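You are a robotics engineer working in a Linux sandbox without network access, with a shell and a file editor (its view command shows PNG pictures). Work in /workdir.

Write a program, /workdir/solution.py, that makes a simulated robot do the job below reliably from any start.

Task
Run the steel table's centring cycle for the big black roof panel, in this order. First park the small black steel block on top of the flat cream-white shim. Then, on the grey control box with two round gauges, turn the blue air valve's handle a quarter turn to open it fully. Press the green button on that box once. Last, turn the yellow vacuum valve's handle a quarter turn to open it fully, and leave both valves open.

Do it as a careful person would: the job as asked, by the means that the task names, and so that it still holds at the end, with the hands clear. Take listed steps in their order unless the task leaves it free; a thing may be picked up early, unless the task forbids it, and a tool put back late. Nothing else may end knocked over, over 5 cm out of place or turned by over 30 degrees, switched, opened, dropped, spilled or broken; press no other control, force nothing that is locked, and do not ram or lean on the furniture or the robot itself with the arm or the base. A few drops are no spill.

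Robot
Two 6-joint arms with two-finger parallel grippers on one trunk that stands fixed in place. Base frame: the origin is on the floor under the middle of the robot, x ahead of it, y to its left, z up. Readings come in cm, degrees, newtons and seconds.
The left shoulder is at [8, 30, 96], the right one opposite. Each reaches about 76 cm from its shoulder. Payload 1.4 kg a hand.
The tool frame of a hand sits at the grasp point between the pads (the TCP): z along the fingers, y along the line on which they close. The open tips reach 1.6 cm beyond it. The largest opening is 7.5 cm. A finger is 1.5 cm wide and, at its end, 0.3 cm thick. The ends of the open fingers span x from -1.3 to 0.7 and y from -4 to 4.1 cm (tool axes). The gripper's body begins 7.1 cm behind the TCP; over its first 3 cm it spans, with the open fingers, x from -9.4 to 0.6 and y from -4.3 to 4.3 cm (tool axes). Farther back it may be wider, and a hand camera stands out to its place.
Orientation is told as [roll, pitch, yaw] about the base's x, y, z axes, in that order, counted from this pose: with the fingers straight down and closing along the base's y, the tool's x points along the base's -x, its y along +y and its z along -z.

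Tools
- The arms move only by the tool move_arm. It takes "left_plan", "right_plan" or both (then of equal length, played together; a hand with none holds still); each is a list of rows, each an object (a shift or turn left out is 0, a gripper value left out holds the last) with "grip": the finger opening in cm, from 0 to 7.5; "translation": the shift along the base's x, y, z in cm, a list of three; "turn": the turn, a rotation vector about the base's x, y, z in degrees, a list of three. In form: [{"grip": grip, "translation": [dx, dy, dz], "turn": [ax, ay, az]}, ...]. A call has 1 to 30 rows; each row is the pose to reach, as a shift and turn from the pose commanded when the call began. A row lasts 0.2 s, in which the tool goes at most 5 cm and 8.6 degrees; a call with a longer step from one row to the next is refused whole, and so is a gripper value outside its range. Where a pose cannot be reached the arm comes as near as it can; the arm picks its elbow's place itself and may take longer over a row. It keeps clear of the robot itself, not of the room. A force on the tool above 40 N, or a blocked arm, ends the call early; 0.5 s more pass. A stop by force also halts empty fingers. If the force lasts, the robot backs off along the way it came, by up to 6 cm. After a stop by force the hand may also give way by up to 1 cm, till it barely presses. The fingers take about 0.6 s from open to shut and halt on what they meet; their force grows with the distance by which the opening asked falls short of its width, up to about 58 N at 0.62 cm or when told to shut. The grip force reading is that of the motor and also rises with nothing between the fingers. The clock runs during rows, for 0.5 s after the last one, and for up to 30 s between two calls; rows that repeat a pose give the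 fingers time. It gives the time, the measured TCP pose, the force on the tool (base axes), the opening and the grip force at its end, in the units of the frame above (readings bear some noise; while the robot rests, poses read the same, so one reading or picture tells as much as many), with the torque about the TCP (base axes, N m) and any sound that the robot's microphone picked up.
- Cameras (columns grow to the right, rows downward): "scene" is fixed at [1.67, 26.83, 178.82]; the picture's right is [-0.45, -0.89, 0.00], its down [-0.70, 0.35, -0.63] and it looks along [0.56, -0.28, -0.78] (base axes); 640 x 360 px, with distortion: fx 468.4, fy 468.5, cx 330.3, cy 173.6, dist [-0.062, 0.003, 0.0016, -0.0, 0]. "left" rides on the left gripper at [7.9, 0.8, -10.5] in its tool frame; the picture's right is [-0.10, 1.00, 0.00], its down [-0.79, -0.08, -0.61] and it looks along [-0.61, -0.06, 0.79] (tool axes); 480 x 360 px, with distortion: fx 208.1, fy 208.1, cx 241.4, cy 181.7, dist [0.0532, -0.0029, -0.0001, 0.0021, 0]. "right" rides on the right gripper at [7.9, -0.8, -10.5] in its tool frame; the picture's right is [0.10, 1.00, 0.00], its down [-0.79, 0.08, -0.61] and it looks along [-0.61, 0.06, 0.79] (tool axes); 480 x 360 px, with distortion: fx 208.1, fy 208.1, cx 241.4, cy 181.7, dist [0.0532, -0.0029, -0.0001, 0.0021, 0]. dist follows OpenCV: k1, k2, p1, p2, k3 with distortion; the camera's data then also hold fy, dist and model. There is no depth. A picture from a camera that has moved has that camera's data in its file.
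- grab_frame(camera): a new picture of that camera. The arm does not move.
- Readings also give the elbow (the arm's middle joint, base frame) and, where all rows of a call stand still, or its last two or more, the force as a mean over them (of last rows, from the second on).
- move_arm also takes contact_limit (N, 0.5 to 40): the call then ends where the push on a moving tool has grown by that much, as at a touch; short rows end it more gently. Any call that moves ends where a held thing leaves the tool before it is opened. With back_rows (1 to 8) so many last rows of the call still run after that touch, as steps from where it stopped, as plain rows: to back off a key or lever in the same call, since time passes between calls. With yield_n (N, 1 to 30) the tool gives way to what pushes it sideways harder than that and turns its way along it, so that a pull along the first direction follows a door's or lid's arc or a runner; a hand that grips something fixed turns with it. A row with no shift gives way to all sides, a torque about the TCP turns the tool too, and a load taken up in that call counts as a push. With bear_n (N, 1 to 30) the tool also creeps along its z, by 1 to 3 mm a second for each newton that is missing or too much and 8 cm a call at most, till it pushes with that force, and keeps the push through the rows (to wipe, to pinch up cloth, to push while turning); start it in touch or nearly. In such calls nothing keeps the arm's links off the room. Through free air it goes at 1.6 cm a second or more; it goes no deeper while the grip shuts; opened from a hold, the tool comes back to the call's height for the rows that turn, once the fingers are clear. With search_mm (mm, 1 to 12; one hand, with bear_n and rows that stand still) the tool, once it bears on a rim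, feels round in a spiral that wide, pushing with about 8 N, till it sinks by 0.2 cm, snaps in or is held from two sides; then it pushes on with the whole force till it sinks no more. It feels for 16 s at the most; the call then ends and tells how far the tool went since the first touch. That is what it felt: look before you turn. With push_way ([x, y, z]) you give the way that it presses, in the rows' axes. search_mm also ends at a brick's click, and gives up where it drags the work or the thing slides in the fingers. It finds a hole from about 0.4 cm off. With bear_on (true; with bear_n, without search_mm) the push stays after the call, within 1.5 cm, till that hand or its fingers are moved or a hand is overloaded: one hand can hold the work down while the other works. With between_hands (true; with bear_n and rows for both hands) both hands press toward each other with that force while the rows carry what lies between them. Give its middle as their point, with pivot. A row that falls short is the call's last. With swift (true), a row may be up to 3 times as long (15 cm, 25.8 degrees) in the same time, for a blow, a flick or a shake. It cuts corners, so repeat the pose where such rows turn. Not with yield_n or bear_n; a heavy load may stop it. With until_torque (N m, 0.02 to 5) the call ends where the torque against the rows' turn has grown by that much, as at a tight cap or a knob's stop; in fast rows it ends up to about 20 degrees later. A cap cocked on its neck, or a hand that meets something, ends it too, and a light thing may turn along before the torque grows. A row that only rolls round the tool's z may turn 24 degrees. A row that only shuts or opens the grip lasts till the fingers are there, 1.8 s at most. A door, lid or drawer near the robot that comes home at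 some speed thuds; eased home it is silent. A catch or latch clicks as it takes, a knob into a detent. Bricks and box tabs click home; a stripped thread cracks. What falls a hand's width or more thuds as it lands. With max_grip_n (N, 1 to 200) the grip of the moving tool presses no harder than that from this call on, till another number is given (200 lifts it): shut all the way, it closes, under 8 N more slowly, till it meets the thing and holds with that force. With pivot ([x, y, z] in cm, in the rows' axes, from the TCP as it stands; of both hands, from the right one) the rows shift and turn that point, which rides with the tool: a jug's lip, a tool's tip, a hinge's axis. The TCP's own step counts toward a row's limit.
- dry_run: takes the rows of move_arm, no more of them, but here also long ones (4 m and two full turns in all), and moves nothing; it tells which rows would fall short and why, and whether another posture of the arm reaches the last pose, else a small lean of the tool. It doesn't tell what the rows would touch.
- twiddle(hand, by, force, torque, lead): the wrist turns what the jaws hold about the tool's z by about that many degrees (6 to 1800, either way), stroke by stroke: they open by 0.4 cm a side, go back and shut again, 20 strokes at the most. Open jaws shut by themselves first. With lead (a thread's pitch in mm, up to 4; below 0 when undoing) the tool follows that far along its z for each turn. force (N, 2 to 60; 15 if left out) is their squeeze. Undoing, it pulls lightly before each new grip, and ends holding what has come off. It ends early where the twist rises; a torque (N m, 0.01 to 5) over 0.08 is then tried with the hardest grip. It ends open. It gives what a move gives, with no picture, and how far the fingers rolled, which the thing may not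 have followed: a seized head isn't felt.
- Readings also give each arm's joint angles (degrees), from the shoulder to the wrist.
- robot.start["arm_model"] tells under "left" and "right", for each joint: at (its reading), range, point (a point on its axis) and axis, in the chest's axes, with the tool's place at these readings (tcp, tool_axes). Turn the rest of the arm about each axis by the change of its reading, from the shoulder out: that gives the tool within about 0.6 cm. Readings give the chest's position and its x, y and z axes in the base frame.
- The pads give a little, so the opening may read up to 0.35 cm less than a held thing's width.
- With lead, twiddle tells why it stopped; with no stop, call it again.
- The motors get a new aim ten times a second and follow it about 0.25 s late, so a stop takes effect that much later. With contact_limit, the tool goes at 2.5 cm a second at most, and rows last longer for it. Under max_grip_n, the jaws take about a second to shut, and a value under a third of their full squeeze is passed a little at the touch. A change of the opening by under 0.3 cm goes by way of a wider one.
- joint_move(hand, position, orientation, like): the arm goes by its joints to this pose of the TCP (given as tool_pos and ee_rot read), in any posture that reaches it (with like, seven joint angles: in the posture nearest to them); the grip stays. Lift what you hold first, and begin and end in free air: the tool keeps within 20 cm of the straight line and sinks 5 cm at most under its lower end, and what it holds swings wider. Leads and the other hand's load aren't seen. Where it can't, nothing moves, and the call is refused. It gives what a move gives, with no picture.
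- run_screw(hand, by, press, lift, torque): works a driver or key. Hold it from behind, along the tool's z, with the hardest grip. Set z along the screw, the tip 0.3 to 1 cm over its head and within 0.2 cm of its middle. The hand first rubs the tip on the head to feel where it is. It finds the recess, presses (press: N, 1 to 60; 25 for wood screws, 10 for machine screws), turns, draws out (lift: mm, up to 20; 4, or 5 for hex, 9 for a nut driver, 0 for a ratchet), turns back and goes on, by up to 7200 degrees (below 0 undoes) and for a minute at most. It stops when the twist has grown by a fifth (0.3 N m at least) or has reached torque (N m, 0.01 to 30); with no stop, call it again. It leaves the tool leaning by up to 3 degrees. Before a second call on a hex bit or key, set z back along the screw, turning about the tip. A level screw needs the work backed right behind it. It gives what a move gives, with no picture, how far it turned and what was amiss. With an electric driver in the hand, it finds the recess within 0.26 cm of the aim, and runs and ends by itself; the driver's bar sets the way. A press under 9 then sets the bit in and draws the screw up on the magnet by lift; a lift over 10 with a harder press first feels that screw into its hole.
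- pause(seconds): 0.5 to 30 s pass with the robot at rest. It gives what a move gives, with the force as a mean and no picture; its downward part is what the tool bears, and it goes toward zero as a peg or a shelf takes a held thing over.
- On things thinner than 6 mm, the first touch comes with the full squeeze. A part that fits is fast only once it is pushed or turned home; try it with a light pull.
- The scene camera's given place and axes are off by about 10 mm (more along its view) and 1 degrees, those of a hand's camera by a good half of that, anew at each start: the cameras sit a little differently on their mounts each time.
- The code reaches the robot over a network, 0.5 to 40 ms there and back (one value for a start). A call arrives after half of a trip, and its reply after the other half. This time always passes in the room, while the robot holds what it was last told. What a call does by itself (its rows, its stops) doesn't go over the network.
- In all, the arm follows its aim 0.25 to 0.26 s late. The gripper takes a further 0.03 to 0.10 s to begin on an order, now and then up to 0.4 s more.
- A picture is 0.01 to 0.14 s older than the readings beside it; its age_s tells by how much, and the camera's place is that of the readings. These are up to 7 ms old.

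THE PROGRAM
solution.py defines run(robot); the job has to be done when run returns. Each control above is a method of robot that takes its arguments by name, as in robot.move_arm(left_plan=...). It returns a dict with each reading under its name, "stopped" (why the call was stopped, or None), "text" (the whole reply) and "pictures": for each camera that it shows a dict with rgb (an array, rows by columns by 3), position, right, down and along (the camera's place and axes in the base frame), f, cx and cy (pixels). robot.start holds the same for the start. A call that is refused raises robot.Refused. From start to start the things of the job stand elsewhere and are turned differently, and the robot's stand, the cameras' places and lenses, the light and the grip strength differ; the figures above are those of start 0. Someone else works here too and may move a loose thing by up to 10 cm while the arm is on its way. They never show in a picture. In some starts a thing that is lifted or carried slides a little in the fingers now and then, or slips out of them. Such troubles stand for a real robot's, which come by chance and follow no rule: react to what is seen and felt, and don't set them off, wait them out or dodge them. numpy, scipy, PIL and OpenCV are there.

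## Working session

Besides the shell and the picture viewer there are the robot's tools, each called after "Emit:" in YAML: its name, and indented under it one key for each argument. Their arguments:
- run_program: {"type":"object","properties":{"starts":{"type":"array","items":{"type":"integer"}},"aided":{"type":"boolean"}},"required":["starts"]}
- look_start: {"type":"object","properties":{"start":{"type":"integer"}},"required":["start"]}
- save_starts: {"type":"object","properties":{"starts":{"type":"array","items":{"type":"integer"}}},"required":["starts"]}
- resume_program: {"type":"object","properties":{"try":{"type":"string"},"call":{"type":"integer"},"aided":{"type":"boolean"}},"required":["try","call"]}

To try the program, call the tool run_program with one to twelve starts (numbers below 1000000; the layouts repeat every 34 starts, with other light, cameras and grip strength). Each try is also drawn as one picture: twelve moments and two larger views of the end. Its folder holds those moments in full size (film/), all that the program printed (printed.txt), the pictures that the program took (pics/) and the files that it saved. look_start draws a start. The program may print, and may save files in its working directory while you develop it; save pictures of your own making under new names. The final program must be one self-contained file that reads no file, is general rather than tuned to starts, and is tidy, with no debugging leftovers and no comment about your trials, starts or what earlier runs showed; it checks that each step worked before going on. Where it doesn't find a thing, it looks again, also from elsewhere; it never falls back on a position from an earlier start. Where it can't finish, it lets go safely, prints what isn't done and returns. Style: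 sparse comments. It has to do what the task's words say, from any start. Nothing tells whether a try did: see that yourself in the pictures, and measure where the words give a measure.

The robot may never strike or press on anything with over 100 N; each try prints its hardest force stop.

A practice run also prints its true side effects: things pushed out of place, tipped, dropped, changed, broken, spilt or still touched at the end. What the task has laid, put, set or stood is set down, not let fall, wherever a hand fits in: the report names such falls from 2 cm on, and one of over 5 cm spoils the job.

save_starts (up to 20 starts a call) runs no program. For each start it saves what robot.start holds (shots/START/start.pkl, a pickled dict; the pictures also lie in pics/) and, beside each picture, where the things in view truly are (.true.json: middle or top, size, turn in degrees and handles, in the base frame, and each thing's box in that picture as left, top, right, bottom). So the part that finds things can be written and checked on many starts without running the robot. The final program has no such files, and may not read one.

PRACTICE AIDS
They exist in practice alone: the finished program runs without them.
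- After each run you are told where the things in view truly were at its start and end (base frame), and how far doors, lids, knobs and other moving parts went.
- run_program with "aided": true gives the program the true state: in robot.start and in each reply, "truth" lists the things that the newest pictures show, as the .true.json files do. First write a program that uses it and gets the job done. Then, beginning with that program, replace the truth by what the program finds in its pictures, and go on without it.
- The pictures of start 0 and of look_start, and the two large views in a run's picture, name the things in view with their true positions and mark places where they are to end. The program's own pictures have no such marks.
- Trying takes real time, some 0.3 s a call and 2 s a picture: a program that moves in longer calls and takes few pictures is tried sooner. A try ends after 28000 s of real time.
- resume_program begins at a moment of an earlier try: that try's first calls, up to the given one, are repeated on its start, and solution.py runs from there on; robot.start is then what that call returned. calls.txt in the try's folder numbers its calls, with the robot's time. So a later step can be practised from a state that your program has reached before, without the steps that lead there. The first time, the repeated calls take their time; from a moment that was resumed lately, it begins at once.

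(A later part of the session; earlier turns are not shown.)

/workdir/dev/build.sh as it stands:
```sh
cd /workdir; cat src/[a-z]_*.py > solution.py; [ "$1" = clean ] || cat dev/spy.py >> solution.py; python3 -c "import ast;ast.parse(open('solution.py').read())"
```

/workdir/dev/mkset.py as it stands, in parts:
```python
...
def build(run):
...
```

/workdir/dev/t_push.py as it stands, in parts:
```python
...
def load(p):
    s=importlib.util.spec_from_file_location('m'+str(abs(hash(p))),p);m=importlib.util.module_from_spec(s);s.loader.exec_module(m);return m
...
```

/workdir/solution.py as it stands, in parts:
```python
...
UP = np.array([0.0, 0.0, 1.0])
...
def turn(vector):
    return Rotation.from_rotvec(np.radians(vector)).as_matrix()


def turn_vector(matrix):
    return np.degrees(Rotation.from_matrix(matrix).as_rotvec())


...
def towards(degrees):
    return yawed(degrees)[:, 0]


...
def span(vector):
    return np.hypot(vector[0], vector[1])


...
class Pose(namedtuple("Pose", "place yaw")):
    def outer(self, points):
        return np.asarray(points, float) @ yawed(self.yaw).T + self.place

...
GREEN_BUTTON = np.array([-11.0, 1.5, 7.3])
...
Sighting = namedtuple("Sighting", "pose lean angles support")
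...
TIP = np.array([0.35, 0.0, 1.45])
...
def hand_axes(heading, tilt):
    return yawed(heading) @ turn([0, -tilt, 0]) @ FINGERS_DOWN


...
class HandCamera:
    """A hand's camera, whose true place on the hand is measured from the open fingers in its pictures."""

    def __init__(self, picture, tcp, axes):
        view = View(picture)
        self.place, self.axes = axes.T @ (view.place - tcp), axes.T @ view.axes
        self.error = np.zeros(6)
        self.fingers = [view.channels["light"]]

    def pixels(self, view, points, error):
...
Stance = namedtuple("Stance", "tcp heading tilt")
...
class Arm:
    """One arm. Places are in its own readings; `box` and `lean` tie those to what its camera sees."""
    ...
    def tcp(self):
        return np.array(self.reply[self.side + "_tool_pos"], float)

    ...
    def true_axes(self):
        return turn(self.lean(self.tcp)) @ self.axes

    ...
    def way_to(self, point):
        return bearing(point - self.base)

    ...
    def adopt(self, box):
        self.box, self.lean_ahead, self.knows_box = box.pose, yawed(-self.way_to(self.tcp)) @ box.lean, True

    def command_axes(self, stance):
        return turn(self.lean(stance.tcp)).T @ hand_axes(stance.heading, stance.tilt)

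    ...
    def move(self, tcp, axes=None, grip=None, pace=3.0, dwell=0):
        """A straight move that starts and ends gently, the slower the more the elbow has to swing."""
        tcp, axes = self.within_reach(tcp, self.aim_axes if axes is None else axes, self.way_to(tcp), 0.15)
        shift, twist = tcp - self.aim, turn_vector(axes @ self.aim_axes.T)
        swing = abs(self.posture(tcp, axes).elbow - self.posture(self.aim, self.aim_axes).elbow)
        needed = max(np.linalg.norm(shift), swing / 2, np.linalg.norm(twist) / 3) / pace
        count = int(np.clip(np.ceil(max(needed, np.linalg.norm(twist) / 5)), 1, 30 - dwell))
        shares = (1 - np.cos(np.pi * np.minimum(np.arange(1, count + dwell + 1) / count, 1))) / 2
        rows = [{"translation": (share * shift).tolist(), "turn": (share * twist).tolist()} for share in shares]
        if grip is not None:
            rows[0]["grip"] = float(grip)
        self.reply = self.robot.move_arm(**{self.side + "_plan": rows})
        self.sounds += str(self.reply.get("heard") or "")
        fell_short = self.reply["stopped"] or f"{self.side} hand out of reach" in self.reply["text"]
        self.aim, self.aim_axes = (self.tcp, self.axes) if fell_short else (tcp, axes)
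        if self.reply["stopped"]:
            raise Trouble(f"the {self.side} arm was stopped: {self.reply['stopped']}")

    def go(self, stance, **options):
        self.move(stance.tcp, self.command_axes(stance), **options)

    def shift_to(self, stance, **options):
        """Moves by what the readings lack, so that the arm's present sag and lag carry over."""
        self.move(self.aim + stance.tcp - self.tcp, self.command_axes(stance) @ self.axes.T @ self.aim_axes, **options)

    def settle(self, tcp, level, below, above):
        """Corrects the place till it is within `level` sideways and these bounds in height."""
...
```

```bash
cd /workdir && cat > dev/mkx.py <<'E'
# usage: mkx.py body.py -> solution.py (press experiments; rebuild with dev/build.sh afterwards)
import sys,pickle,glob,re,numpy as np
states={}
for run in ('021_start269','021_start300','021_start246','020_start205','021_start268','020_start232','020_start220','021_start264'):
    L,S=pickle.load(open(f'runs/{run}/log.pkl','rb'))
    k=[i for i,l in enumerate(L) if l[2].get('heard')][0];side=list(L[k][1])[0][:-5]
    e=[e for e in S if e[0]=='fit_box' and e[1]<k][-1];call=e[1]
    m=max(i for i in range(call) if L[i][0]=='move_arm')
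    line=[l for l in open(f'runs/{run}/trace.txt') if l.startswith(f'   #{m} ')][0]
    g=lambda n:[float(v) for v in re.search(n+r'\[(.*?)\]',line).group(1).split()]
    states[run]=dict(call=call,side=side,tcp=g('pos'),lag=g('lag'),rot=g('rot'),place=list(map(float,e[5][0][0])),yaw=float(e[5][0][1]),lean=list(map(float,e[5][1])))
print({r:s['call'] for r,s in states.items()})
src=''.join(open(f).read() for f in sorted(glob.glob('src/[a-z]_*.py')))
open('solution.py','w').write(src+f'\nSTATES={states!r}\n'+open('dev/x_rig.py').read()+open(sys.argv[1]).read())
E
cat > dev/x_rig.py <<'E'
HandCamera.__init__=lambda *a:None
class Rig:
    def __init__(s,robot):
        st=min(STATES.values(),key=lambda st:np.linalg.norm(np.subtract(st['tcp'],robot.start[st['side']+'_tool_pos'])))
        robot.start.setdefault('pictures',{});robot.start['pictures'].setdefault(st['side'],None)
        a=s.arm=Arm(robot,st['side']);a.aim=a.tcp+st['lag'];a.aim_axes=turn(st['rot'])@a.axes
        a.adopt(Sighting(Pose(np.array(st['place']),st['yaw']),np.array(st['lean']),0,0));s.rng=np.random.default_rng(3)
        s.top=a.box.outer(GREEN_BUTTON);s.way=a.way_to(s.top);s.far=st['side']=='right';s.near=span(s.top-a.base)<46
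    def at(s,rise,tilt,a,b,dh=0):
        h=s.way+dh;return Stance(s.top+s.jit+a*towards(s.way)+b*towards(s.way+90)+rise*UP-hand_axes(h,tilt)@TIP,h,tilt)
    def press(s,T,a=0,b=0,da=0,db=0,sw=0,pace=.35,D=1.7,dh=0,grip=0,H=1.0):
        arm=s.arm;s.jit=np.r_[s.rng.uniform(-.15,.15,2),s.rng.uniform(-.2,.2)];mark=''
        arm.go(s.at(2.6,T+.4*sw,a,b,dh),pace=1.2,grip=grip);start=s.at(H,T+.4*sw,a,b,dh)
        arm.shift_to(start,pace=.7);arm.settle(np.r_[start.tcp[:2],arm.tcp[2]],.25,1,1)
        end=s.at(-D,T-.6*sw,a+da,b+db,dh);arm.sounds='';q=arm.tcp+arm.true_axes@TIP
        shift=np.r_[(end.tcp-start.tcp)[:2],end.tcp[2]-arm.aim[2]];R=arm.command_axes(end)@arm.command_axes(start).T
        n=int(np.clip(round(-shift[2]/pace),1,30));tw=turn_vector(R)
        arm.reply=arm.robot.move_arm(**{arm.side+'_plan':[{'translation':(shift*k/n).tolist(),'turn':(tw*k/n).tolist()} for k in range(1,n+1)]})
        c=(arm.reply.get('heard') or '').count('click');tip=arm.tcp+arm.true_axes@TIP
        if arm.reply['stopped'] or 'out of reach' in arm.reply['text']: arm.aim,arm.aim_axes=arm.tcp,arm.axes;mark='!' if arm.reply['stopped'] else '?'
        else: arm.aim,arm.aim_axes=arm.aim+shift,R@arm.aim_axes
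        try: arm.go(s.at(2.6,T,a,b,dh),pace=1.5)
        except Trouble: mark+='^';arm.go(s.at(2.6,T,a,b,dh),pace=1.5)
        up=arm.sounds.count('click')
        return c+up,mark,[(s.top-tip)[2],(tip-q)@towards(s.way)]
    def test(s,V,N):
        out={k:[] for k in V}
        for i in range(N):
            for k,v in V.items(): out[k].append(s.press(**v))
        for k,o in out.items():
            c=[x[0] for x in o];m=''.join(x[1] for x in o);d=np.array([x[2] for x in o])
            print(f'{k}: n{N} none {c.count(0)} double {sum(x>1 for x in c)} stops {m} sink,creep {d.mean(0).round(2)} sd {d.std(0).round(2)}')
E
cat > dev/b1.py <<'E'
def run(robot):
    V={f'T{T} {n}':dict(T=T,**k) for T in (36,48) for n,k in (('straight',dict(a=-.25)),('swing',dict(sw=3.7)),('swingback',dict(sw=3.7,a=.3,da=-.7)),('overback',dict(sw=7,a=.3,da=-.7)))}
    Rig(robot).test(V,36)
E
python3 dev/mkx.py dev/b1.py
```

```text
{'021_start269': 55, '021_start300': 59, '021_start246': 60, '020_start205': 60, '021_start268': 79, '020_start232': 65, '020_start220': 64, '021_start264': 59}
```

Emit:
resume_program:
  try: "021_start269"
  call: 55

```text
start 269: the program ran to its end; ended at 2288 s after 1154 calls; force stops 0; side effects: none; picture: runs/034_start269/film.png
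truly, at the start (base frame, cm): setting block middle [46.2, -39.1, 91.2], turned -133.0 degrees; nylon shim middle [52.9, -42.3, 90.4], turned -49.0 degrees; air valve middle [65.2, -17.8, 98.7], turned to 0.0 degrees (shut 0.0, open 90.0); green centre button middle [59.8, -10.3, 96.9], slid to -0.0 (shut 0.0, open 0.4); vacuum valve middle [58.4, -24.5, 98.7], turned to 0.0 degrees (shut 0.0, open 90.0); centring pusher middle [40.6, -72.1, 94.3], slid to 0.0 (shut 0.0, open 4.5); brass air union middle [57.2, -54.3, 90.9], turned -45.0 degrees
truly, at the end (base frame, cm): setting block middle [52.7, -42.7, 92.0], turned -68.0 degrees; nylon shim middle [52.9, -42.2, 90.4], turned -49.0 degrees; air valve middle [65.2, -20.4, 98.7], turned to 90.0 degrees (shut 0.0, open 90.0); green centre button middle [59.8, -10.3, 96.9], slid to -0.0 (shut 0.0, open 0.4); vacuum valve middle [58.4, -24.5, 98.7], turned to 0.0 degrees (shut 0.0, open 90.0); red release button middle [56.2, -13.8, 96.9], slid to -0.0 (shut 0.0, open 0.4); white feed button middle [52.7, -17.3, 96.9], slid to -0.0 (shut 0.0, open 0.4)
truly, parts that move: air valve turns from 0 (shut) to 90 (open) degrees: 0 at the start, 0 to 90 on the way, 90 at the end; green centre button slides from 0 (shut) to 4 (open) mm: -0 at the start, -0 to 4 on the way, -0 at the end; vacuum valve turns from 0 (shut) to 90 (open) degrees: 0 at the start, 0 to 0 on the way, 0 at the end; centring pusher slides from 0 (shut) to 45 (open) mm: 0 at the start, 0 to 0 on the way, 0 at the end; red release button slides from 0 (shut) to 4 (open) mm: -0 at the start, -0 to -0 on the way, -0 at the end; white feed button slides from 0 (shut) to 4 (open) mm: -0 at the start, -0 to -0 on the way, -0 at the end
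T36 straight: n36 none 1 double 4 stops  sink,creep [0.17 0.02] sd [0.02 0.06]
T36 swing: n36 none 2 double 3 stops  sink,creep [0.06 0.11] sd [0.06 0.07]
T36 swingback: n36 none 0 double 5 stops  sink,creep [ 0.1  -0.16] sd [0.08 0.06]
T36 overback: n36 none 9 double 0 stops  sink,creep [ 0.03 -0.36] sd [0.06 0.07]
T48 straight: n36 none 0 double 11 stops  sink,creep [0.03 0.6 ] sd [0.02 0.07]
T48 swing: n36 none 0 double 8 stops  sink,creep [-0.01  0.2 ] sd [0.05 0.08]
T48 swingback: n36 none 6 double 0 stops  sink,creep [-0.02 -0.12] sd [0.07 0.08]
T48 overback: n36 none 10 double 0 stops  sink,creep [-0.05 -0.42] sd [0.04 0.06]
```

```bash
cd /workdir && ls && ls dev src && wc -l src/*.py && cat dev/x_rig.py && cat dev/b1.py && cat dev/mkx.py
```

```text
all.txt
dev
old
pics
runs
shots
solution.py
src
start0
v
dev:
b1.py
boxfit.py
build.sh
clear.py
e1.py
e2.py
e3.py
e4.py
e5.py
ed.py
exp2.py
faults.py
fbuild.sh
fing.pkl
fing.py
fing2.py
kin.py
kin0.py
lay.py
lib0.py
load.py
mkset.py
mkx.py
mont.py
seen.py
spy.py
sum.py
t_box.py
t_dec.py
t_hand.py
t_held.py
t_j.py
t_near.py
t_on.py
t_plan.py
t_push.py
t_scene.py
t_set.py
t_w.py
tr.sh
truecam.py
vis.py
x_head.py
x_last.py
x_press.py
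x_rig.py

src:
a_vision.py
b_loose.py
c_camera.py
d_arm.py
e_plan.py
f_job.py
  331 src/a_vision.py
  147 src/b_loose.py
   72 src/c_camera.py
  151 src/d_arm.py
  111 src/e_plan.py
  477 src/f_job.py
 1289 total
HandCamera.__init__=lambda *a:None
class Rig:
    def __init__(s,robot):
        st=min(STATES.values(),key=lambda st:np.linalg.norm(np.subtract(st['tcp'],robot.start[st['side']+'_tool_pos'])))
        robot.start.setdefault('pictures',{});robot.start['pictures'].setdefault(st['side'],None)
        a=s.arm=Arm(robot,st['side']);a.aim=a.tcp+st['lag'];a.aim_axes=turn(st['rot'])@a.axes
        a.adopt(Sighting(Pose(np.array(st['place']),st['yaw']),np.array(st['lean']),0,0));s.rng=np.random.default_rng(3)
        s.top=a.box.outer(GREEN_BUTTON);s.way=a.way_to(s.top);s.far=st['side']=='right';s.near=span(s.top-a.base)<46
    def at(s,rise,tilt,a,b,dh=0):
        h=s.way+dh;return Stance(s.top+s.jit+a*towards(s.way)+b*towards(s.way+90)+rise*UP-hand_axes(h,tilt)@TIP,h,tilt)
    def press(s,T,a=0,b=0,da=0,db=0,sw=0,pace=.35,D=1.7,dh=0,grip=0,H=1.0):
        arm=s.arm;s.jit=np.r_[s.rng.uniform(-.15,.15,2),s.rng.uniform(-.2,.2)];mark=''
        arm.go(s.at(2.6,T+.4*sw,a,b,dh),pace=1.2,grip=grip);start=s.at(H,T+.4*sw,a,b,dh)
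        arm.shift_to(start,pace=.7);arm.settle(np.r_[start.tcp[:2],arm.tcp[2]],.25,1,1)
        end=s.at(-D,T-.6*sw,a+da,b+db,dh);arm.sounds='';q=arm.tcp+arm.true_axes@TIP
        shift=np.r_[(end.tcp-start.tcp)[:2],end.tcp[2]-arm.aim[2]];R=arm.command_axes(end)@arm.command_axes(start).T
        n=int(np.clip(round(-shift[2]/pace),1,30));tw=turn_vector(R)
        arm.reply=arm.robot.move_arm(**{arm.side+'_plan':[{'translation':(shift*k/n).tolist(),'turn':(tw*k/n).tolist()} for k in range(1,n+1)]})
        c=(arm.reply.get('heard') or '').count('click');tip=arm.tcp+arm.true_axes@TIP
        if arm.reply['stopped'] or 'out of reach' in arm.reply['text']: arm.aim,arm.aim_axes=arm.tcp,arm.axes;mark='!' if arm.reply['stopped'] else '?'
        else: arm.aim,arm.aim_axes=arm.aim+shift,R@arm.aim_axes
        try: arm.go(s.at(2.6,T,a,b,dh),pace=1.5)
        except Trouble: mark+='^';arm.go(s.at(2.6,T,a,b,dh),pace=1.5)
        up=arm.sounds.count('click')
        return c+up,mark,[(s.top-tip)[2],(tip-q)@towards(s.way)]
    def test(s,V,N):
        out={k:[] for k in V}
        for i in range(N):
            for k,v in V.items(): out[k].append(s.press(**v))
        for k,o in out.items():
            c=[x[0] for x in o];m=''.join(x[1] for x in o);d=np.array([x[2] for x in o])
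            print(f'{k}: n{N} none {c.count(0)} double {sum(x>1 for x in c)} stops {m} sink,creep {d.mean(0).round(2)} sd {d.std(0).round(2)}')
def run(robot):
    V={f'T{T} {n}':dict(T=T,**k) for T in (36,48) for n,k in (('straight',dict(a=-.25)),('swing',dict(sw=3.7)),('swingback',dict(sw=3.7,a=.3,da=-.7)),('overback',dict(sw=7,a=.3,da=-.7)))}
    Rig(robot).test(V,36)
# usage: mkx.py body.py -> solution.py (press experiments; rebuild with dev/build.sh afterwards)
import sys,pickle,glob,re,numpy as np
states={}
for run in ('021_start269','021_start300','021_start246','020_start205','021_start268','020_start232','020_start220','021_start264'):
    L,S=pickle.load(open(f'runs/{run}/log.pkl','rb'))
    k=[i for i,l in enumerate(L) if l[2].get('heard')][0];side=list(L[k][1])[0][:-5]
    e=[e for e in S if e[0]=='fit_box' and e[1]<k][-1];call=e[1]
    m=max(i for i in range(call) if L[i][0]=='move_arm')
    line=[l for l in open(f'runs/{run}/trace.txt') if l.startswith(f'   #{m} ')][0]
    g=lambda n:[float(v) for v in re.search(n+r'\[(.*?)\]',line).group(1).split()]
    states[run]=dict(call=call,side=side,tcp=g('pos'),lag=g('lag'),rot=g('rot'),place=list(map(float,e[5][0][0])),yaw=float(e[5][0][1]),lean=list(map(float,e[5][1])))
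print({r:s['call'] for r,s in states.items()})
src=''.join(open(f).read() for f in sorted(glob.glob('src/[a-z]_*.py')))
open('solution.py','w').write(src+f'\nSTATES={states!r}\n'+open('dev/x_rig.py').read()+open(sys.argv[1]).read())
```

```bash
cd /workdir && cat src/d_arm.py && cat src/f_job.py
```

```text
# Moving

Stance = namedtuple("Stance", "tcp heading tilt")
Posture = namedtuple("Posture", "slack elbow wrist")
TRAVEL_HEIGHT = TABLE + 15
WRIST_STOP = 86.0


class Arm:
    """One arm. Places are in its own readings; `box` and `lean` tie those to what its camera sees."""

    def __init__(self, robot, side):
        self.robot, self.side = robot, side
        self.base = np.array([6.0, 30.0 if side == "left" else -30.0, 96.0])
        self.reply = robot.start
        self.aim, self.aim_axes = self.tcp, self.axes
        self.camera = HandCamera(robot.start["pictures"][side], self.tcp, self.axes)
        self.lean_ahead, self.box = np.zeros(3), None
        self.knows_box = self.dazzled = False
        self.sounds = ""

    @property
    def tcp(self):
        return np.array(self.reply[self.side + "_tool_pos"], float)

    @property
    def axes(self):
        return Rotation.from_euler("xyz", self.reply[self.side + "_ee_rot"], degrees=True).as_matrix() @ FINGERS_DOWN

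    @property
    def opening(self):
        return self.reply[self.side + "_opening"]

    @property
    def true_axes(self):
        return turn(self.lean(self.tcp)) @ self.axes

    @property
    def heading(self):
        return bearing(self.true_axes[:, 1]) - 90

    def way_to(self, point):
        return bearing(point - self.base)

    def lean(self, tcp):
        return yawed(self.way_to(tcp)) @ self.lean_ahead

    def adopt(self, box):
        self.box, self.lean_ahead, self.knows_box = box.pose, yawed(-self.way_to(self.tcp)) @ box.lean, True

    def command_axes(self, stance):
        return turn(self.lean(stance.tcp)).T @ hand_axes(stance.heading, stance.tilt)

    def posture(self, tcp, axes):
        """How far the arm is from full stretch, its elbow's bend and its wrist's pitch."""
        upper, fore = 26.4, 25.22
        wrist = tcp - 16.63 * axes[:, 2] - 4.4 * axes[:, 0] - self.base
        fingers = yawed(-bearing(wrist)) @ axes[:, 2]
        pitch = np.arctan2(-fingers[2], fingers[0])
        out, up = span(wrist) - 2 - 7.4 * np.cos(pitch), wrist[2] + 7.4 * np.sin(pitch)
        length = np.hypot(out, up)
        bend = np.arccos(np.clip((length ** 2 + fore ** 2 - upper ** 2) / (2 * length * fore), -1, 1))
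        return Posture(upper + fore - length, 2 * np.degrees(bend), np.degrees(pitch - np.arctan2(out, up) - bend) + 76.2)

    def within_reach(self, tcp, axes, way, slack):
        """The pose, drawn back along a way and tilted outward as far as the arm needs."""
        for _ in range(300):
            posture = self.posture(tcp, axes)
            if posture.wrist > WRIST_STOP:
                axes = turn(0.3 * np.cross(towards(self.way_to(tcp)), UP)) @ axes
            elif posture.slack < slack:
                tcp = tcp - 0.07 * towards(way)
            else:
                break
        return tcp, axes

    def above(self, stance, rise, back=0.0):
        tcp = stance.tcp + rise * UP - back * towards(stance.heading)
        way = self.way_to(tcp) + np.clip(wrapped(stance.heading - self.way_to(tcp)), -45, 45)
        return stance._replace(tcp=self.within_reach(tcp, self.command_axes(stance), way, 0.8)[0])

    def move(self, tcp, axes=None, grip=None, pace=3.0, dwell=0):
        """A straight move that starts and ends gently, the slower the more the elbow has to swing."""
        tcp, axes = self.within_reach(tcp, self.aim_axes if axes is None else axes, self.way_to(tcp), 0.15)
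        shift, twist = tcp - self.aim, turn_vector(axes @ self.aim_axes.T)
        swing = abs(self.posture(tcp, axes).elbow - self.posture(self.aim, self.aim_axes).elbow)
        needed = max(np.linalg.norm(shift), swing / 2, np.linalg.norm(twist) / 3) / pace
        count = int(np.clip(np.ceil(max(needed, np.linalg.norm(twist) / 5)), 1, 30 - dwell))
        shares = (1 - np.cos(np.pi * np.minimum(np.arange(1, count + dwell + 1) / count, 1))) / 2
        rows = [{"translation": (share * shift).tolist(), "turn": (share * twist).tolist()} for share in shares]
        if grip is not None:
            rows[0]["grip"] = float(grip)
        self.reply = self.robot.move_arm(**{self.side + "_plan": rows})
        self.sounds += str(self.reply.get("heard") or "")
        fell_short = self.reply["stopped"] or f"{self.side} hand out of reach" in self.reply["text"]
        self.aim, self.aim_axes = (self.tcp, self.axes) if fell_short else (tcp, axes)
        if self.reply["stopped"]:
            raise Trouble(f"the {self.side} arm was stopped: {self.reply['stopped']}")

    def go(self, stance, **options):
        self.move(stance.tcp, self.command_axes(stance), **options)

    def shift_to(self, stance, **options):
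        """Moves by what the readings lack, so that the arm's present sag and lag carry over."""
        self.move(self.aim + stance.tcp - self.tcp, self.command_axes(stance) @ self.axes.T @ self.aim_axes, **options)

    def settle(self, tcp, level, below, above):
        """Corrects the place till it is within `level` sideways and these bounds in height."""
        gain, last = np.array([1.0, 1.0, 0.7]), np.zeros(3)
        for _ in range(5):
            miss = tcp - self.tcp
            miss = miss * [span(miss) > level, span(miss) > level, not -above < miss[2] < below]
            if not miss.any():
                break
            gain, last = np.where(miss * last < 0, gain / 2, gain), miss
            self.move(self.aim + gain * np.clip(miss, -1.2, 1.2), pace=0.4)

    def rise(self):
        if self.aim[2] < TRAVEL_HEIGHT - 1:
            self.move(*self.within_reach(np.r_[self.aim[:2], TRAVEL_HEIGHT], self.aim_axes, self.way_to(self.aim), 1.0), pace=2)

    def travel(self, stance, grip=None):
        """Goes to a stance over the top of everything on the table."""
        self.rise()
        high = self.above(stance, max(TRAVEL_HEIGHT - stance.tcp[2], 0))
        self.go(high, grip=grip)
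        if high.tcp[2] > stance.tcp[2]:
            self.go(stance, pace=1.5)

    def rest_stance(self):
        return Stance(np.array([32, self.base[1], TRAVEL_HEIGHT]), 0, 25)

    def withdraw(self):
        if span(self.aim - self.rest_stance().tcp) > 1:
            self.travel(self.rest_stance())

    def overlook(self, point, back=18.0, height=22.0):
        """Takes the camera to where it looks down on a point, and returns the view."""
        way = self.way_to(point)
        out = np.clip(span(point - self.base) - back, 24, 44)
        self.travel(Stance(np.r_[(self.base + out * towards(way))[:2], TABLE + height], way, 32), WIDE_OPEN)
        return self.look()

    def look(self):
        picture = self.robot.grab_frame(camera=self.side)["pictures"][self.side]
        view = self.camera.view(picture, self.opening)
        view.lean = self.lean(self.tcp)
        view.lean_doubt, view.height_doubt = (1.2, 0.4) if self.knows_box else (3.0, 0.6)
        return view


# The job. Loose things are remembered in the box's frame, which every camera can see.

CARRY_HEIGHT = 3.3
CENTRING_TIME = 4
PARKED_WITHIN = np.array([1.2, 0.85])
BOX_MIDDLE = np.array([-4.0, -4.5, 8.0])


class Job:
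    def __init__(self, robot):
        self.robot = robot
        self.arms = [Arm(robot, side) for side in ("left", "right")]
        self.poses, self.clutter, self.decoys = {}, [], []
        self.angles = np.zeros(2)
        self.carrier, self.shim_confirmed = None, False

    def use(self, arm):
        for other in self.arms:
            if other is not arm:
                other.withdraw()
        return arm

    def by_distance(self, point):
        return sorted(self.arms, key=lambda arm: span(arm.box.outer(point) - arm.base))

    def scene(self):
        """A new scene view and the box's pose in it, or None."""
        view = View(self.robot.grab_frame(camera="scene")["pictures"]["scene"])
        found = find_box(view)
        if found:
            view.lean, view.lean_doubt, view.height_doubt = found.lean, 0.2, 0.3
            return view, found.pose

    # Finding things

    def box_views(self):
        yield View(self.robot.start["pictures"]["scene"])
        yield View(self.robot.grab_frame(camera="scene")["pictures"]["scene"])
        for way, arm in itertools.product((0, -35, 35), self.arms):
            yield self.use(arm).overlook(arm.base + 56 * towards(way), height=26)

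    def locate_box(self):
        for arm in self.arms:
            arm.go(arm.rest_stance(), grip=WIDE_OPEN)
        found = next(filter(None, map(find_box, self.box_views())), None)
        if not found:
            raise Trouble("the control box was not found")
        for arm in self.arms:
            arm.box = Pose(np.r_[found.pose.place[:2], TABLE + 0.5], found.pose.yaw)

    def learn_box(self, arm):
        """Ties an arm's readings to the box, which also tells how its hand truly leans."""
        for back, height in ((20, 22), (14, 27), (28, 20)):
            if not arm.knows_box and not arm.dazzled:
                view = self.use(arm).overlook(arm.box.outer(BOX_MIDDLE), back, height)
                found = fit_box(view, arm.box, self.angles, (1.5, 0.7), slide=50)
                if found.support.mean() > 0.45:
                    arm.adopt(found)
        arm.dazzled = not arm.knows_box

    def table_views(self):
        spots = [(-3, -34, 0), (-3, -22, 0), (-3, -50, 0)]
        for k, (spot, (back, height)) in enumerate(itertools.product(spots, ((18, 22), (10, 24)))):
            if k % 3 == 0:
                self.use(None)
                yield from filter(None, [self.scene()])
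            for arm in self.by_distance(spot)[:1 + (k > 0)]:
                if span(arm.box.outer(spot) - arm.base) < 72:
                    self.learn_box(arm)
                    yield self.use(arm).overlook(arm.box.outer(spot), back, height), arm.box

    def survey(self, *things):
        """Looks from one place after another till each thing is seen very well, or fairly well more than once."""
        def evidence(pose, sightings):
            backing = sum(max(support - FAINT, 0) for other, support in sightings if span(other.place - pose.place) < 3)
            return backing - 0.2 * sum(span(place - pose.place) < 3 for place in self.decoys)

        wanted = {thing.name: (thing, []) for thing in things}
        for k, (view, box) in enumerate(self.table_views()):
            self.note_clutter(view, box)
            for thing, sightings in list(wanted.values()):
                sightings += [(box.inner_pose(found.pose), found.support) for found in search_table(view, thing, box)]
                total, _, pose = max(((evidence(pose, sightings), own, pose) for pose, own in sightings),
                                     key=lambda entry: entry[:2], default=(0, 0, None))
                if total > max(0.36 - 0.05 * k, 0.15):
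                    self.poses[thing.name] = pose._replace(place=pose.place * [1, 1, 0])
                    del wanted[thing.name]
            if not wanted:
                return
        raise Trouble(" and ".join(wanted) + " not found")

    def note_clutter(self, view, box):
        """Remembers brass parts on the table, to keep the fingers off them."""
        places = [box.inner(place) for place, area in view.patches("yellow", 0.22, box.place[2] + 0.9) if 0.5 < area < 9]
        places = [p for p in places if np.all(p[:2] > FREE_TABLE[0]) and np.all(p[:2] < FREE_TABLE[1] - [0, 3])]
        if places:
            self.clutter = [Obstacle(place, 1.5, 1.7) for place in places]

    def block_to_shim(self):
        return span(self.poses[BLOCK.name].place - self.poses[SHIM.name].place)

    def miss_on_shim(self):
        """How far the block stands from the shim's middle, as a share of what is allowed."""
        return span(self.poses[SHIM.name].inner(self.poses[BLOCK.name].place)[:2] / PARKED_WITHIN)

    def raised(self, thing):
        return thing is BLOCK and self.miss_on_shim() < 2

    def pose_for(self, arm, thing):
        pose = self.poses[thing.name]
        return arm.box.outer_pose(pose._replace(place=pose.place + UP * SHIM.size[2] * self.raised(thing)))

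    def note(self, box, thing, pose):
        pose = box.inner_pose(pose)
        self.poses[thing.name] = pose._replace(place=pose.place * [1, 1, 0])

    def sight(self, arm, thing, view, weight=1.0):
        """Looks for a thing where it was, then round about. A small miss is the arm's, a large one a moved thing."""
        known = self.pose_for(arm, thing)
        model = RAISED_BLOCK if self.raised(thing) else thing
        found = sight_again(view, model, known, 2.5)
        if found.support < SURE:
            others = [sight_near(view, model, known.place, 2.5)] + search_table(view, thing, arm.box, known.place)
            others = [other for other in others if other.support > max(found.support + 0.1, LIKELY)
                      and span(other.pose.place - known.place) < 13]
            found = max([found] + others, key=lambda fit: fit.support)
        miss, turned = found.pose.place - known.place, wrapped(found.pose.yaw - known.yaw, 180)
        if found.support < (FAINT if span(miss) < 1.5 and abs(turned) < 8 else LIKELY):
            return None
        if span(miss) < 2.8 and abs(turned) < 15:
            self.note(arm.box, thing, known._replace(yaw=known.yaw + turned / 2))
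            arm.box = arm.box._replace(place=arm.box.place + weight * miss)
        else:
            self.note(arm.box, thing, Pose(found.pose.place, known.yaw + turned))
        return found

    def sight_block(self, arm, weight=1.0):
        """Looks at the block, and at the shim too if it should stand on that; says whether it was seen."""
        view, block = arm.look(), self.pose_for(arm, BLOCK)
        self.note_clutter(view, arm.box)
        if self.raised(BLOCK):
            beside = copy.copy(view)
            beside.hidden = view.hidden.copy()
            beside.hide(view.project(block.outer(corners(BLOCK) * 1.1)))
            shim = self.sight(arm, SHIM, beside)
            if shim:
                place = place_on_shim(view, shim, block.yaw)
                if place is not None:
                    self.note(arm.box, BLOCK, Pose(place, block.yaw))
                    return True
                weight = 0.0
        found = self.sight(arm, BLOCK, view, weight)
        if found and not weight:
            self.note(arm.box, BLOCK, found.pose)
        return bool(found)

    # Block onto shim

    def shim_top(self):
        shim = self.poses[SHIM.name]
        return shim._replace(place=shim.place + UP * SHIM.size[2])

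    def relay_spot(self):
        """A free place on the table that both arms reach well."""
        taken = [self.poses[SHIM.name].place] + [obstacle.place for obstacle in self.clutter]
        spots = [np.array([x, y, 0.0]) for x in range(-10, 6, 2) for y in range(-60, -21, 2)]
        spot = min(spots, key=lambda spot: max(span(arm.box.outer(spot) - arm.base) for arm in self.arms)
                   + 4 * sum(max(9 - span(spot - place), 0) for place in taken))
        return Pose(spot, 0.0)

    def plan(self):
        """The arm, hold and heading for the next pick, and whether that arm can go on to the shim."""
        block, shim = self.poses[BLOCK.name], self.poses[SHIM.name]
        around = self.clutter + [Obstacle(shim.place, 2.3, SHIM.size[2])] * int(self.block_to_shim() > 3)
        options = []
        for arm, (hold, cost) in itertools.product(self.arms, list(holds(0.5 * (self.block_to_shim() < 5)))):
            picking, heading = best_pick(arm, hold, arm.box.outer_pose(block), around)
            if picking < HOPELESS:
                direct = best_place(arm, hold, arm.box.outer_pose(self.shim_top()), self.clutter)[0]
                cost += picking + 8 * arm.dazzled
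                options.append((cost + direct, arm, hold, heading, True))
                relay = self.relay_spot()
                if direct > 5 and span(relay.place - block.place) > 4:
                    placing = best_place(arm, hold, arm.box.outer_pose(relay), around, 0)[0]
                    options.append((cost + placing + 7, arm, hold, heading, False))
        best = min(options, key=lambda option: option[0], default=[HOPELESS])
        if best[0] >= HOPELESS:
            raise Trouble("the block or the shim is out of reach")
        return best[1:]

    def pick(self, arm, hold, heading):
        """Grips the block; returns the hold, or None if the block was not as planned."""
        planned = self.poses[BLOCK.name]
        opening = room_for(hold._replace(yaw=(hold.yaw + wrapped(-heading - hold.yaw, 180) / 2)))

        def grasp():
            block = self.pose_for(arm, BLOCK)
            return holding(hold, block.place, block.yaw + heading)

        def as_planned(weight):
            if not self.sight_block(arm, weight):
                self.decoys.append(planned.place)
                arm.rise()
                self.survey(BLOCK)
                return False
            block = self.poses[BLOCK.name]
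            return span(block.place - planned.place) < 1.0 and abs(wrapped(block.yaw - planned.yaw)) < 12

        self.use(arm).travel(arm.above(grasp(), 7, 2), WIDE_OPEN)
        if not as_planned(1.0):
            return None
        arm.go(arm.above(grasp(), 3.5), grip=opening, pace=1.2, dwell=1)
        if not as_planned(0.6):
            return None
        arm.settle(arm.above(grasp(), 3.5).tcp, 0.3, 1.5, 1.5)
        arm.shift_to(grasp(), pace=0.6)
        arm.settle(grasp().tcp, 0.25, 0.6, 0.35)
        if arm.tcp[2] > grasp().tcp[2] + 0.8:
            return None
        self.carrier = arm
        arm.move(arm.aim, grip=0, dwell=3)
        foot = arm.true_axes.T @ (self.pose_for(arm, BLOCK).place - arm.tcp)
        hold = self.check_hold(arm, hold._replace(foot=foot * [1, 0, 1]), arm.look(), 0.6)
        arm.box = arm.box._replace(place=arm.box.place + UP * (arm.true_axes @ (hold.foot - foot)))
        return hold

    def holds_block(self, arm):
        return 2.3 < arm.opening < 5.2

    def check_hold(self, arm, hold, view, weight=0.5):
        """Measures how the block sits in the fingers now, and hides it in the view."""
        if not self.holds_block(arm):
            raise Trouble("the block is not in the fingers")

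        def block():
            return Pose(arm.tcp + arm.true_axes @ hold.foot, arm.heading + hold.yaw)

        held = copy.copy(view)
        held.lean_doubt, held.height_doubt = 3.0, 1.0
        found = sight_again(held, RAISED_BLOCK, block(), 1.5, 0.5)
        slide = ((turn(found.lean) @ view.tool).T @ (found.pose.place - view.pivot) - hold.foot) * [1, 0, 1]
        if found.support > LIKELY and np.linalg.norm(slide) < 2 and np.linalg.norm(found.lean - view.lean) < 10:
            hold = hold._replace(foot=hold.foot + weight * slide)
        view.hide(view.project(block().outer(corners(BLOCK) * 1.05)))
        return hold

    def hover(self, arm, hold, stance):
        """Carries the block to a stance, and returns the hold and the view there."""
        arm.shift_to(stance, pace=1.2)
        arm.settle(stance.tcp, 0.8, 0.7, 0.8)
        view = arm.look()
        return self.check_hold(arm, hold, view), view

    def carry(self, arm, hold, direct):
        """Takes the block low over the table and sets it on the shim, else on a place between the arms."""
        origin = Stance(arm.tcp, arm.heading, hold.tilt)
        lifted = arm.above(origin, CARRY_HEIGHT - arm.box.inner(arm.tcp + arm.true_axes @ hold.foot)[2])
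        arm.go(arm.above(lifted, 0.8), pace=0.8)
        arm.settle(lifted.tcp, 2.0, 0.6, 1.0)
        for _ in range(4):
            planned = self.shim_top() if direct else self.relay_spot()
            target = arm.box.outer_pose(planned)
            cost, heading, extra = best_place(arm, hold, target, self.clutter, float(direct))
            if cost >= HOPELESS:
                break
            heading += target.yaw
            over = arm.above(holding(hold, target.place, heading, extra), CARRY_HEIGHT - 0.3 * direct)
            hold, view = self.hover(arm, hold, over)
            if direct and not self.sight(arm, SHIM, view) and not self.shim_confirmed:
                break
            if not direct or span(self.shim_top().place - planned.place) < 0.5:
                goal = arm.box.outer_pose(planned)
                self.set_down(arm, holding(hold, goal.place, heading, extra), room_for(hold))
                self.note(arm.box, BLOCK, Pose(goal.place, heading + hold.yaw))
                return direct
        self.hover(arm, hold, lifted)
        self.set_down(arm, origin, room_for(hold))
        raise Trouble("the shim was lost from sight or reach")

    def set_down(self, arm, stance, opening):
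        """The last moves drop the allowance for the load, so the hand stays put as the block's weight leaves it."""
        low = stance._replace(tcp=stance.tcp + 1.0 * UP)
        arm.settle(np.r_[low.tcp[:2], arm.tcp[2]], 0.6, 2, 2)
        arm.shift_to(low, pace=0.4)
        arm.settle(low.tcp, 0.2, 2.0, 1.5)
        if not self.holds_block(arm):
            raise Trouble("the block is not in the fingers")
        arm.go(stance._replace(tcp=stance.tcp - 0.9 * UP), pace=0.3)
        while arm.aim[2] - arm.tcp[2] > -0.5 and arm.aim[2] > stance.tcp[2] - 3:
            arm.move(arm.aim - 0.5 * UP, pace=0.3)
        self.let_go(arm, opening)
        arm.go(arm.above(stance, 4), pace=0.8)
        arm.go(arm.above(stance, 7, 2), grip=WIDE_OPEN, pace=1.5, dwell=1)

    def let_go(self, arm, opening):
        arm.move(arm.aim + 0.4 * UP, grip=opening, dwell=3)
        self.carrier = None

    def recover(self):
        """Empties the hand without letting the block fall."""
        arm = self.carrier
        if arm:
            if self.holds_block(arm):
                tilt = np.degrees(np.arccos(-arm.true_axes[2, 2]))
                tips = (arm.tcp + arm.true_axes @ TIP - arm.box.place)[2]
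                arm.go(Stance(arm.tcp - (tips + 0.3) * UP, arm.heading, tilt), pace=0.4)
            self.let_go(arm, min(max(arm.opening + 1.5, 4.5), WIDE_OPEN))
        for arm in self.arms:
            arm.rise()

    def find_again(self):
        self.survey(BLOCK)
        if self.block_to_shim() > 4.5:
            before = self.poses[SHIM.name]
            self.survey(SHIM)
            self.shim_confirmed = span(self.poses[SHIM.name].place - before.place) < 2

    def is_parked(self, arm, hold, leeway):
        """Checks from the hand that the block stands on the shim, and from above that no bare shim lies elsewhere."""
        if not self.sight_block(arm):
            arm.go(arm.above(Stance(arm.tcp, arm.heading, hold.tilt - 8), 4, 4), dwell=1)
            if not self.sight_block(arm):
                self.survey(BLOCK)
        if self.miss_on_shim() > leeway:
            return False
        self.use(None)
        for view, box in filter(None, [self.scene()]):
            for found in search_table(view, SHIM, box):
                if found.support > SURE and span(box.inner(found.pose.place) - self.poses[BLOCK.name].place) > 4.5:
                    self.note(box, SHIM, found.pose)
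                    return False
        return True

    def park_block(self):
        self.survey(BLOCK, SHIM)
        trouble, placings = "the block would not stay on the shim", 0
        for _ in range(12):
            try:
                arm, hold, heading, direct = self.plan()
                if not arm.knows_box and not arm.dazzled:
                    self.learn_box(arm)
                    continue
                hold = self.pick(arm, hold, heading)
                if hold and self.carry(arm, hold, direct):
                    if self.is_parked(arm, hold, min(1 + 0.2 * placings, 1.4)):
                        return
                    placings += 1
            except Trouble as error:
                trouble = error
                self.recover()
                self.find_again()
        raise Trouble(trouble)

    # The control box

    def box_arm(self):
        arm = self.by_distance(BOX_MIDDLE)[0]
        self.learn_box(arm)
        return self.use(arm)

    def sight_box(self, arm):
        view = arm.look()
        view.lean_doubt = 1.0
        found = fit_box(view, arm.box, self.angles, (0.8, 0.2))
        if np.sort(found.support)[-3:].mean() < 0.5:
            return None
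        arm.adopt(found)
        self.angles = np.where(found.support[:2] > 0.45, found.angles, self.angles)
        return found

    def read_handle(self, arm, valve):
        for back, height in ((9, 8), (5, 11), (14, 12)):
            middle = arm.box.outer(BOX_MIDDLE)
            arm.travel(arm.above(Stance(middle, arm.way_to(middle), 38), height, back), 0)
            found = self.sight_box(arm)
            if found and found.support[valve.index] > 0.45:
                return self.angles[valve.index]
        raise Trouble(f"the {valve.name} cannot be seen")

    def push_handle(self, arm, valve):
        """Sweeps the shut fingers round the valve till the handle meets its stop."""
        cost, heading, tilt = best_push(arm, valve)
        if cost >= HOPELESS:
            raise Trouble(f"the {valve.name} is out of reach")

        def at(angle, run_up=0.0):
            return pushing(arm, valve, heading, tilt, angle, run_up)

        def swept():
            edge = arm.box.inner(arm.tcp + hand_axes(heading, tilt) @ FRONT_EDGE) - [0, valve.y, 0]
            return bearing(-edge)

        handle = Pose(np.array([0, valve.y, 0]), self.angles[valve.index])
        first = handle.yaw - 10
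        run_up = next((length for length in np.arange(1.6, 3.6, 0.2)
                       if gap_to(handle.inner(hand_points(arm, at(first, length), 0)), HANDLE_BODY) > 0.9), 3.6)
        arm.travel(arm.above(at(first, run_up), 4.2), 0)
        self.sight_box(arm)
        start = at(first, run_up)
        arm.settle(arm.above(start, 4.2).tcp, 0.4, 2, 2)
        arm.shift_to(start, pace=0.8)
        arm.settle(start.tcp, 0.35, 0.6, 0.5)
        stalls, angle = 0, swept()
        for _ in range(35):
            ahead = at(max(angle + (13 if angle < 62 else 9), first))
            ahead.tcp[2] = arm.tcp[2] + 0.7 * (ahead.tcp[2] - arm.tcp[2])
            arm.shift_to(ahead, pace=0.5)
            gain, angle = swept() - angle, swept()
            stalls = stalls + 1 if gain < 2 and angle > 65 else 0
            if stalls == 2 or angle > 100 or np.linalg.norm(arm.aim - arm.tcp) > 9:
                break
        self.angles[valve.index] = min(angle + 10, 90)
        arm.go(at(angle - 22), pace=0.8)
        arm.go(arm.above(at(angle - 22), 4.5), pace=1.5)
        return stalls == 2

    def open_valve(self, valve):
        arm = self.box_arm()
        self.read_handle(arm, valve)
        for _ in range(4):
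            try:
                at_stop = self.push_handle(arm, valve)
            except Trouble:
                at_stop = False
            if self.read_handle(arm, valve) > (85 if at_stop else 88):
                return
        raise Trouble(f"the {valve.name} stands at {self.angles[valve.index]:.0f} degrees")

    def press_button(self):
        arm = self.box_arm()
        heading = arm.way_to(arm.box.outer(GREEN_BUTTON))

        def at(rise, tilt):
            # A little short of the middle, as the tips creep outward under load.
            spot = arm.box.outer(GREEN_BUTTON) - 0.25 * towards(heading)
            return Stance(spot + rise * UP - hand_axes(heading, tilt) @ TIP, heading, tilt)

        tilt = min(range(25, 51, 5), key=lambda tilt: reach_cost(arm, at(3, tilt)) + 0.02 * tilt)
        for _ in range(3):
            arm.travel(arm.above(at(0, tilt), 3.5), 0)
            self.sight_box(arm)
            arm.shift_to(at(1.2, tilt), pace=0.8)
            self.sight_box(arm)
            arm.settle(np.r_[at(0, tilt).tcp[:2], arm.tcp[2]], 0.2, 1, 1)
            arm.sounds = ""
            for depth in (1.6, 2.3, 3.0):
                if "click" not in arm.sounds:
                    arm.move(np.r_[arm.aim[:2], at(-depth, tilt).tcp[2]], pace=0.6, dwell=2)
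            arm.go(arm.above(at(0, tilt), 4), pace=1.5)
            if "click" in arm.sounds:
                self.robot.pause(seconds=CENTRING_TIME)
                return
        raise Trouble("the green button did not click")


def run(robot):
    job = Job(robot)
    steps = [("find the control box", job.locate_box),
             ("park the block on the shim", job.park_block),
             ("open the air valve", lambda: job.open_valve(AIR)),
             ("press the green button", job.press_button),
             ("open the vacuum valve", lambda: job.open_valve(VACUUM))]
    for k, (_, step) in enumerate(steps):
        try:
            step()
        except (Trouble, robot.Refused) as error:
            print(f"Not done ({error}): " + "; ".join(name for name, _ in steps[k:]))
            break
    else:
        print("Done: the block is on the shim, the green button was pressed and both valves are open.")
    try:
        job.recover()
        job.use(None)
    except (Trouble, robot.Refused) as error:
        print(f"The hands could not be withdrawn: {error}")
```

```bash
cd /workdir && cat > dev/b2.py <<'E'
def run(robot):
    V={'T48 sw3.7 da-.7 D2.5':dict(T=48,sw=3.7,a=.3,da=-.7,D=2.5),
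       'T48 sw7 da-.7 D2.5':dict(T=48,sw=7,a=.3,da=-.7,D=2.5),
       'T48 sw5 da-1.2 D2.8':dict(T=48,sw=5,a=.3,da=-1.2,D=2.8),
       'T48 sw0 da-1.6 D2.5':dict(T=48,sw=0,a=.4,da=-1.6,D=2.5),
       'T48 sw7 da-.2 D2.3':dict(T=48,sw=7,a=.1,da=-.2,D=2.3),
       'T36 sw7 da-.7 D2.5':dict(T=36,sw=7,a=.3,da=-.7,D=2.5),
       'T36 sw5 da-1.2 D2.6':dict(T=36,sw=5,a=.3,da=-1.2,D=2.6)}
    Rig(robot).test(V,30)
E
python3 dev/mkx.py dev/b2.py
```

```text
{'021_start269': 55, '021_start300': 59, '021_start246': 60, '020_start205': 60, '021_start268': 79, '020_start232': 65, '020_start220': 64, '021_start264': 59}
```

Emit:
resume_program:
  try: "021_start269"
  call: 55

```text
start 269: the program ran to its end; ended at 1749 s after 841 calls; force stops 0; side effects: none; picture: runs/035_start269/film.png
truly, at the start (base frame, cm): setting block middle [46.2, -39.1, 91.2], turned -133.0 degrees; nylon shim middle [52.9, -42.3, 90.4], turned -49.0 degrees; air valve middle [65.2, -17.8, 98.7], turned to 0.0 degrees (shut 0.0, open 90.0); green centre button middle [59.8, -10.3, 96.9], slid to -0.0 (shut 0.0, open 0.4); vacuum valve middle [58.4, -24.5, 98.7], turned to 0.0 degrees (shut 0.0, open 90.0); centring pusher middle [40.6, -72.1, 94.3], slid to 0.0 (shut 0.0, open 4.5); brass air union middle [57.2, -54.3, 90.9], turned -45.0 degrees
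truly, at the end (base frame, cm): setting block middle [52.7, -42.7, 92.0], turned -68.0 degrees; nylon shim middle [52.9, -42.2, 90.4], turned -49.0 degrees; air valve middle [65.2, -20.4, 98.7], turned to 90.0 degrees (shut 0.0, open 90.0); green centre button middle [59.8, -10.3, 96.9], slid to -0.0 (shut 0.0, open 0.4); vacuum valve middle [58.4, -24.5, 98.7], turned to 0.0 degrees (shut 0.0, open 90.0); red release button middle [56.2, -13.8, 96.9], slid to -0.0 (shut 0.0, open 0.4); white feed button middle [52.7, -17.3, 96.9], slid to -0.0 (shut 0.0, open 0.4); gauge needle middle [71.3, -24.4, 98.0], turned to 247.5 degrees (shut 0.0, open 270.0)
truly, parts that move: air valve turns from 0 (shut) to 90 (open) degrees: 0 at the start, 0 to 90 on the way, 90 at the end; green centre button slides from 0 (shut) to 4 (open) mm: -0 at the start, -0 to 4 on the way, -0 at the end; vacuum valve turns from 0 (shut) to 90 (open) degrees: 0 at the start, 0 to 0 on the way, 0 at the end; centring pusher slides from 0 (shut) to 45 (open) mm: 0 at the start, 0 to 0 on the way, 0 at the end; red release button slides from 0 (shut) to 4 (open) mm: -0 at the start, -0 to -0 on the way, -0 at the end; white feed button slides from 0 (shut) to 4 (open) mm: -0 at the start, -0 to -0 on the way, -0 at the end; gauge needle turns from 0 (shut) to 270 (open) degrees: 247.5 at the start, 247.5 to 247.5 on the way, 247.5 at the end
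T48 sw3.7 da-.7 D2.5: n30 none 0 double 0 stops  sink,creep [0.1  0.08] sd [0.02 0.08]
T48 sw7 da-.7 D2.5: n30 none 0 double 1 stops  sink,creep [ 0.13 -0.28] sd [0.02 0.07]
T48 sw5 da-1.2 D2.8: n30 none 0 double 0 stops  sink,creep [ 0.1  -0.19] sd [0.02 0.05]
T48 sw0 da-1.6 D2.5: n30 none 0 double 2 stops  sink,creep [ 0.06 -0.24] sd [0.02 0.06]
T48 sw7 da-.2 D2.3: n30 none 0 double 5 stops  sink,creep [0.12 0.12] sd [0.02 0.06]
T36 sw7 da-.7 D2.5: n30 none 0 double 0 stops  sink,creep [ 0.22 -0.13] sd [0.03 0.05]
T36 sw5 da-1.2 D2.6: n30 none 0 double 0 stops  sink,creep [ 0.2  -0.24] sd [0.02 0.08]
```

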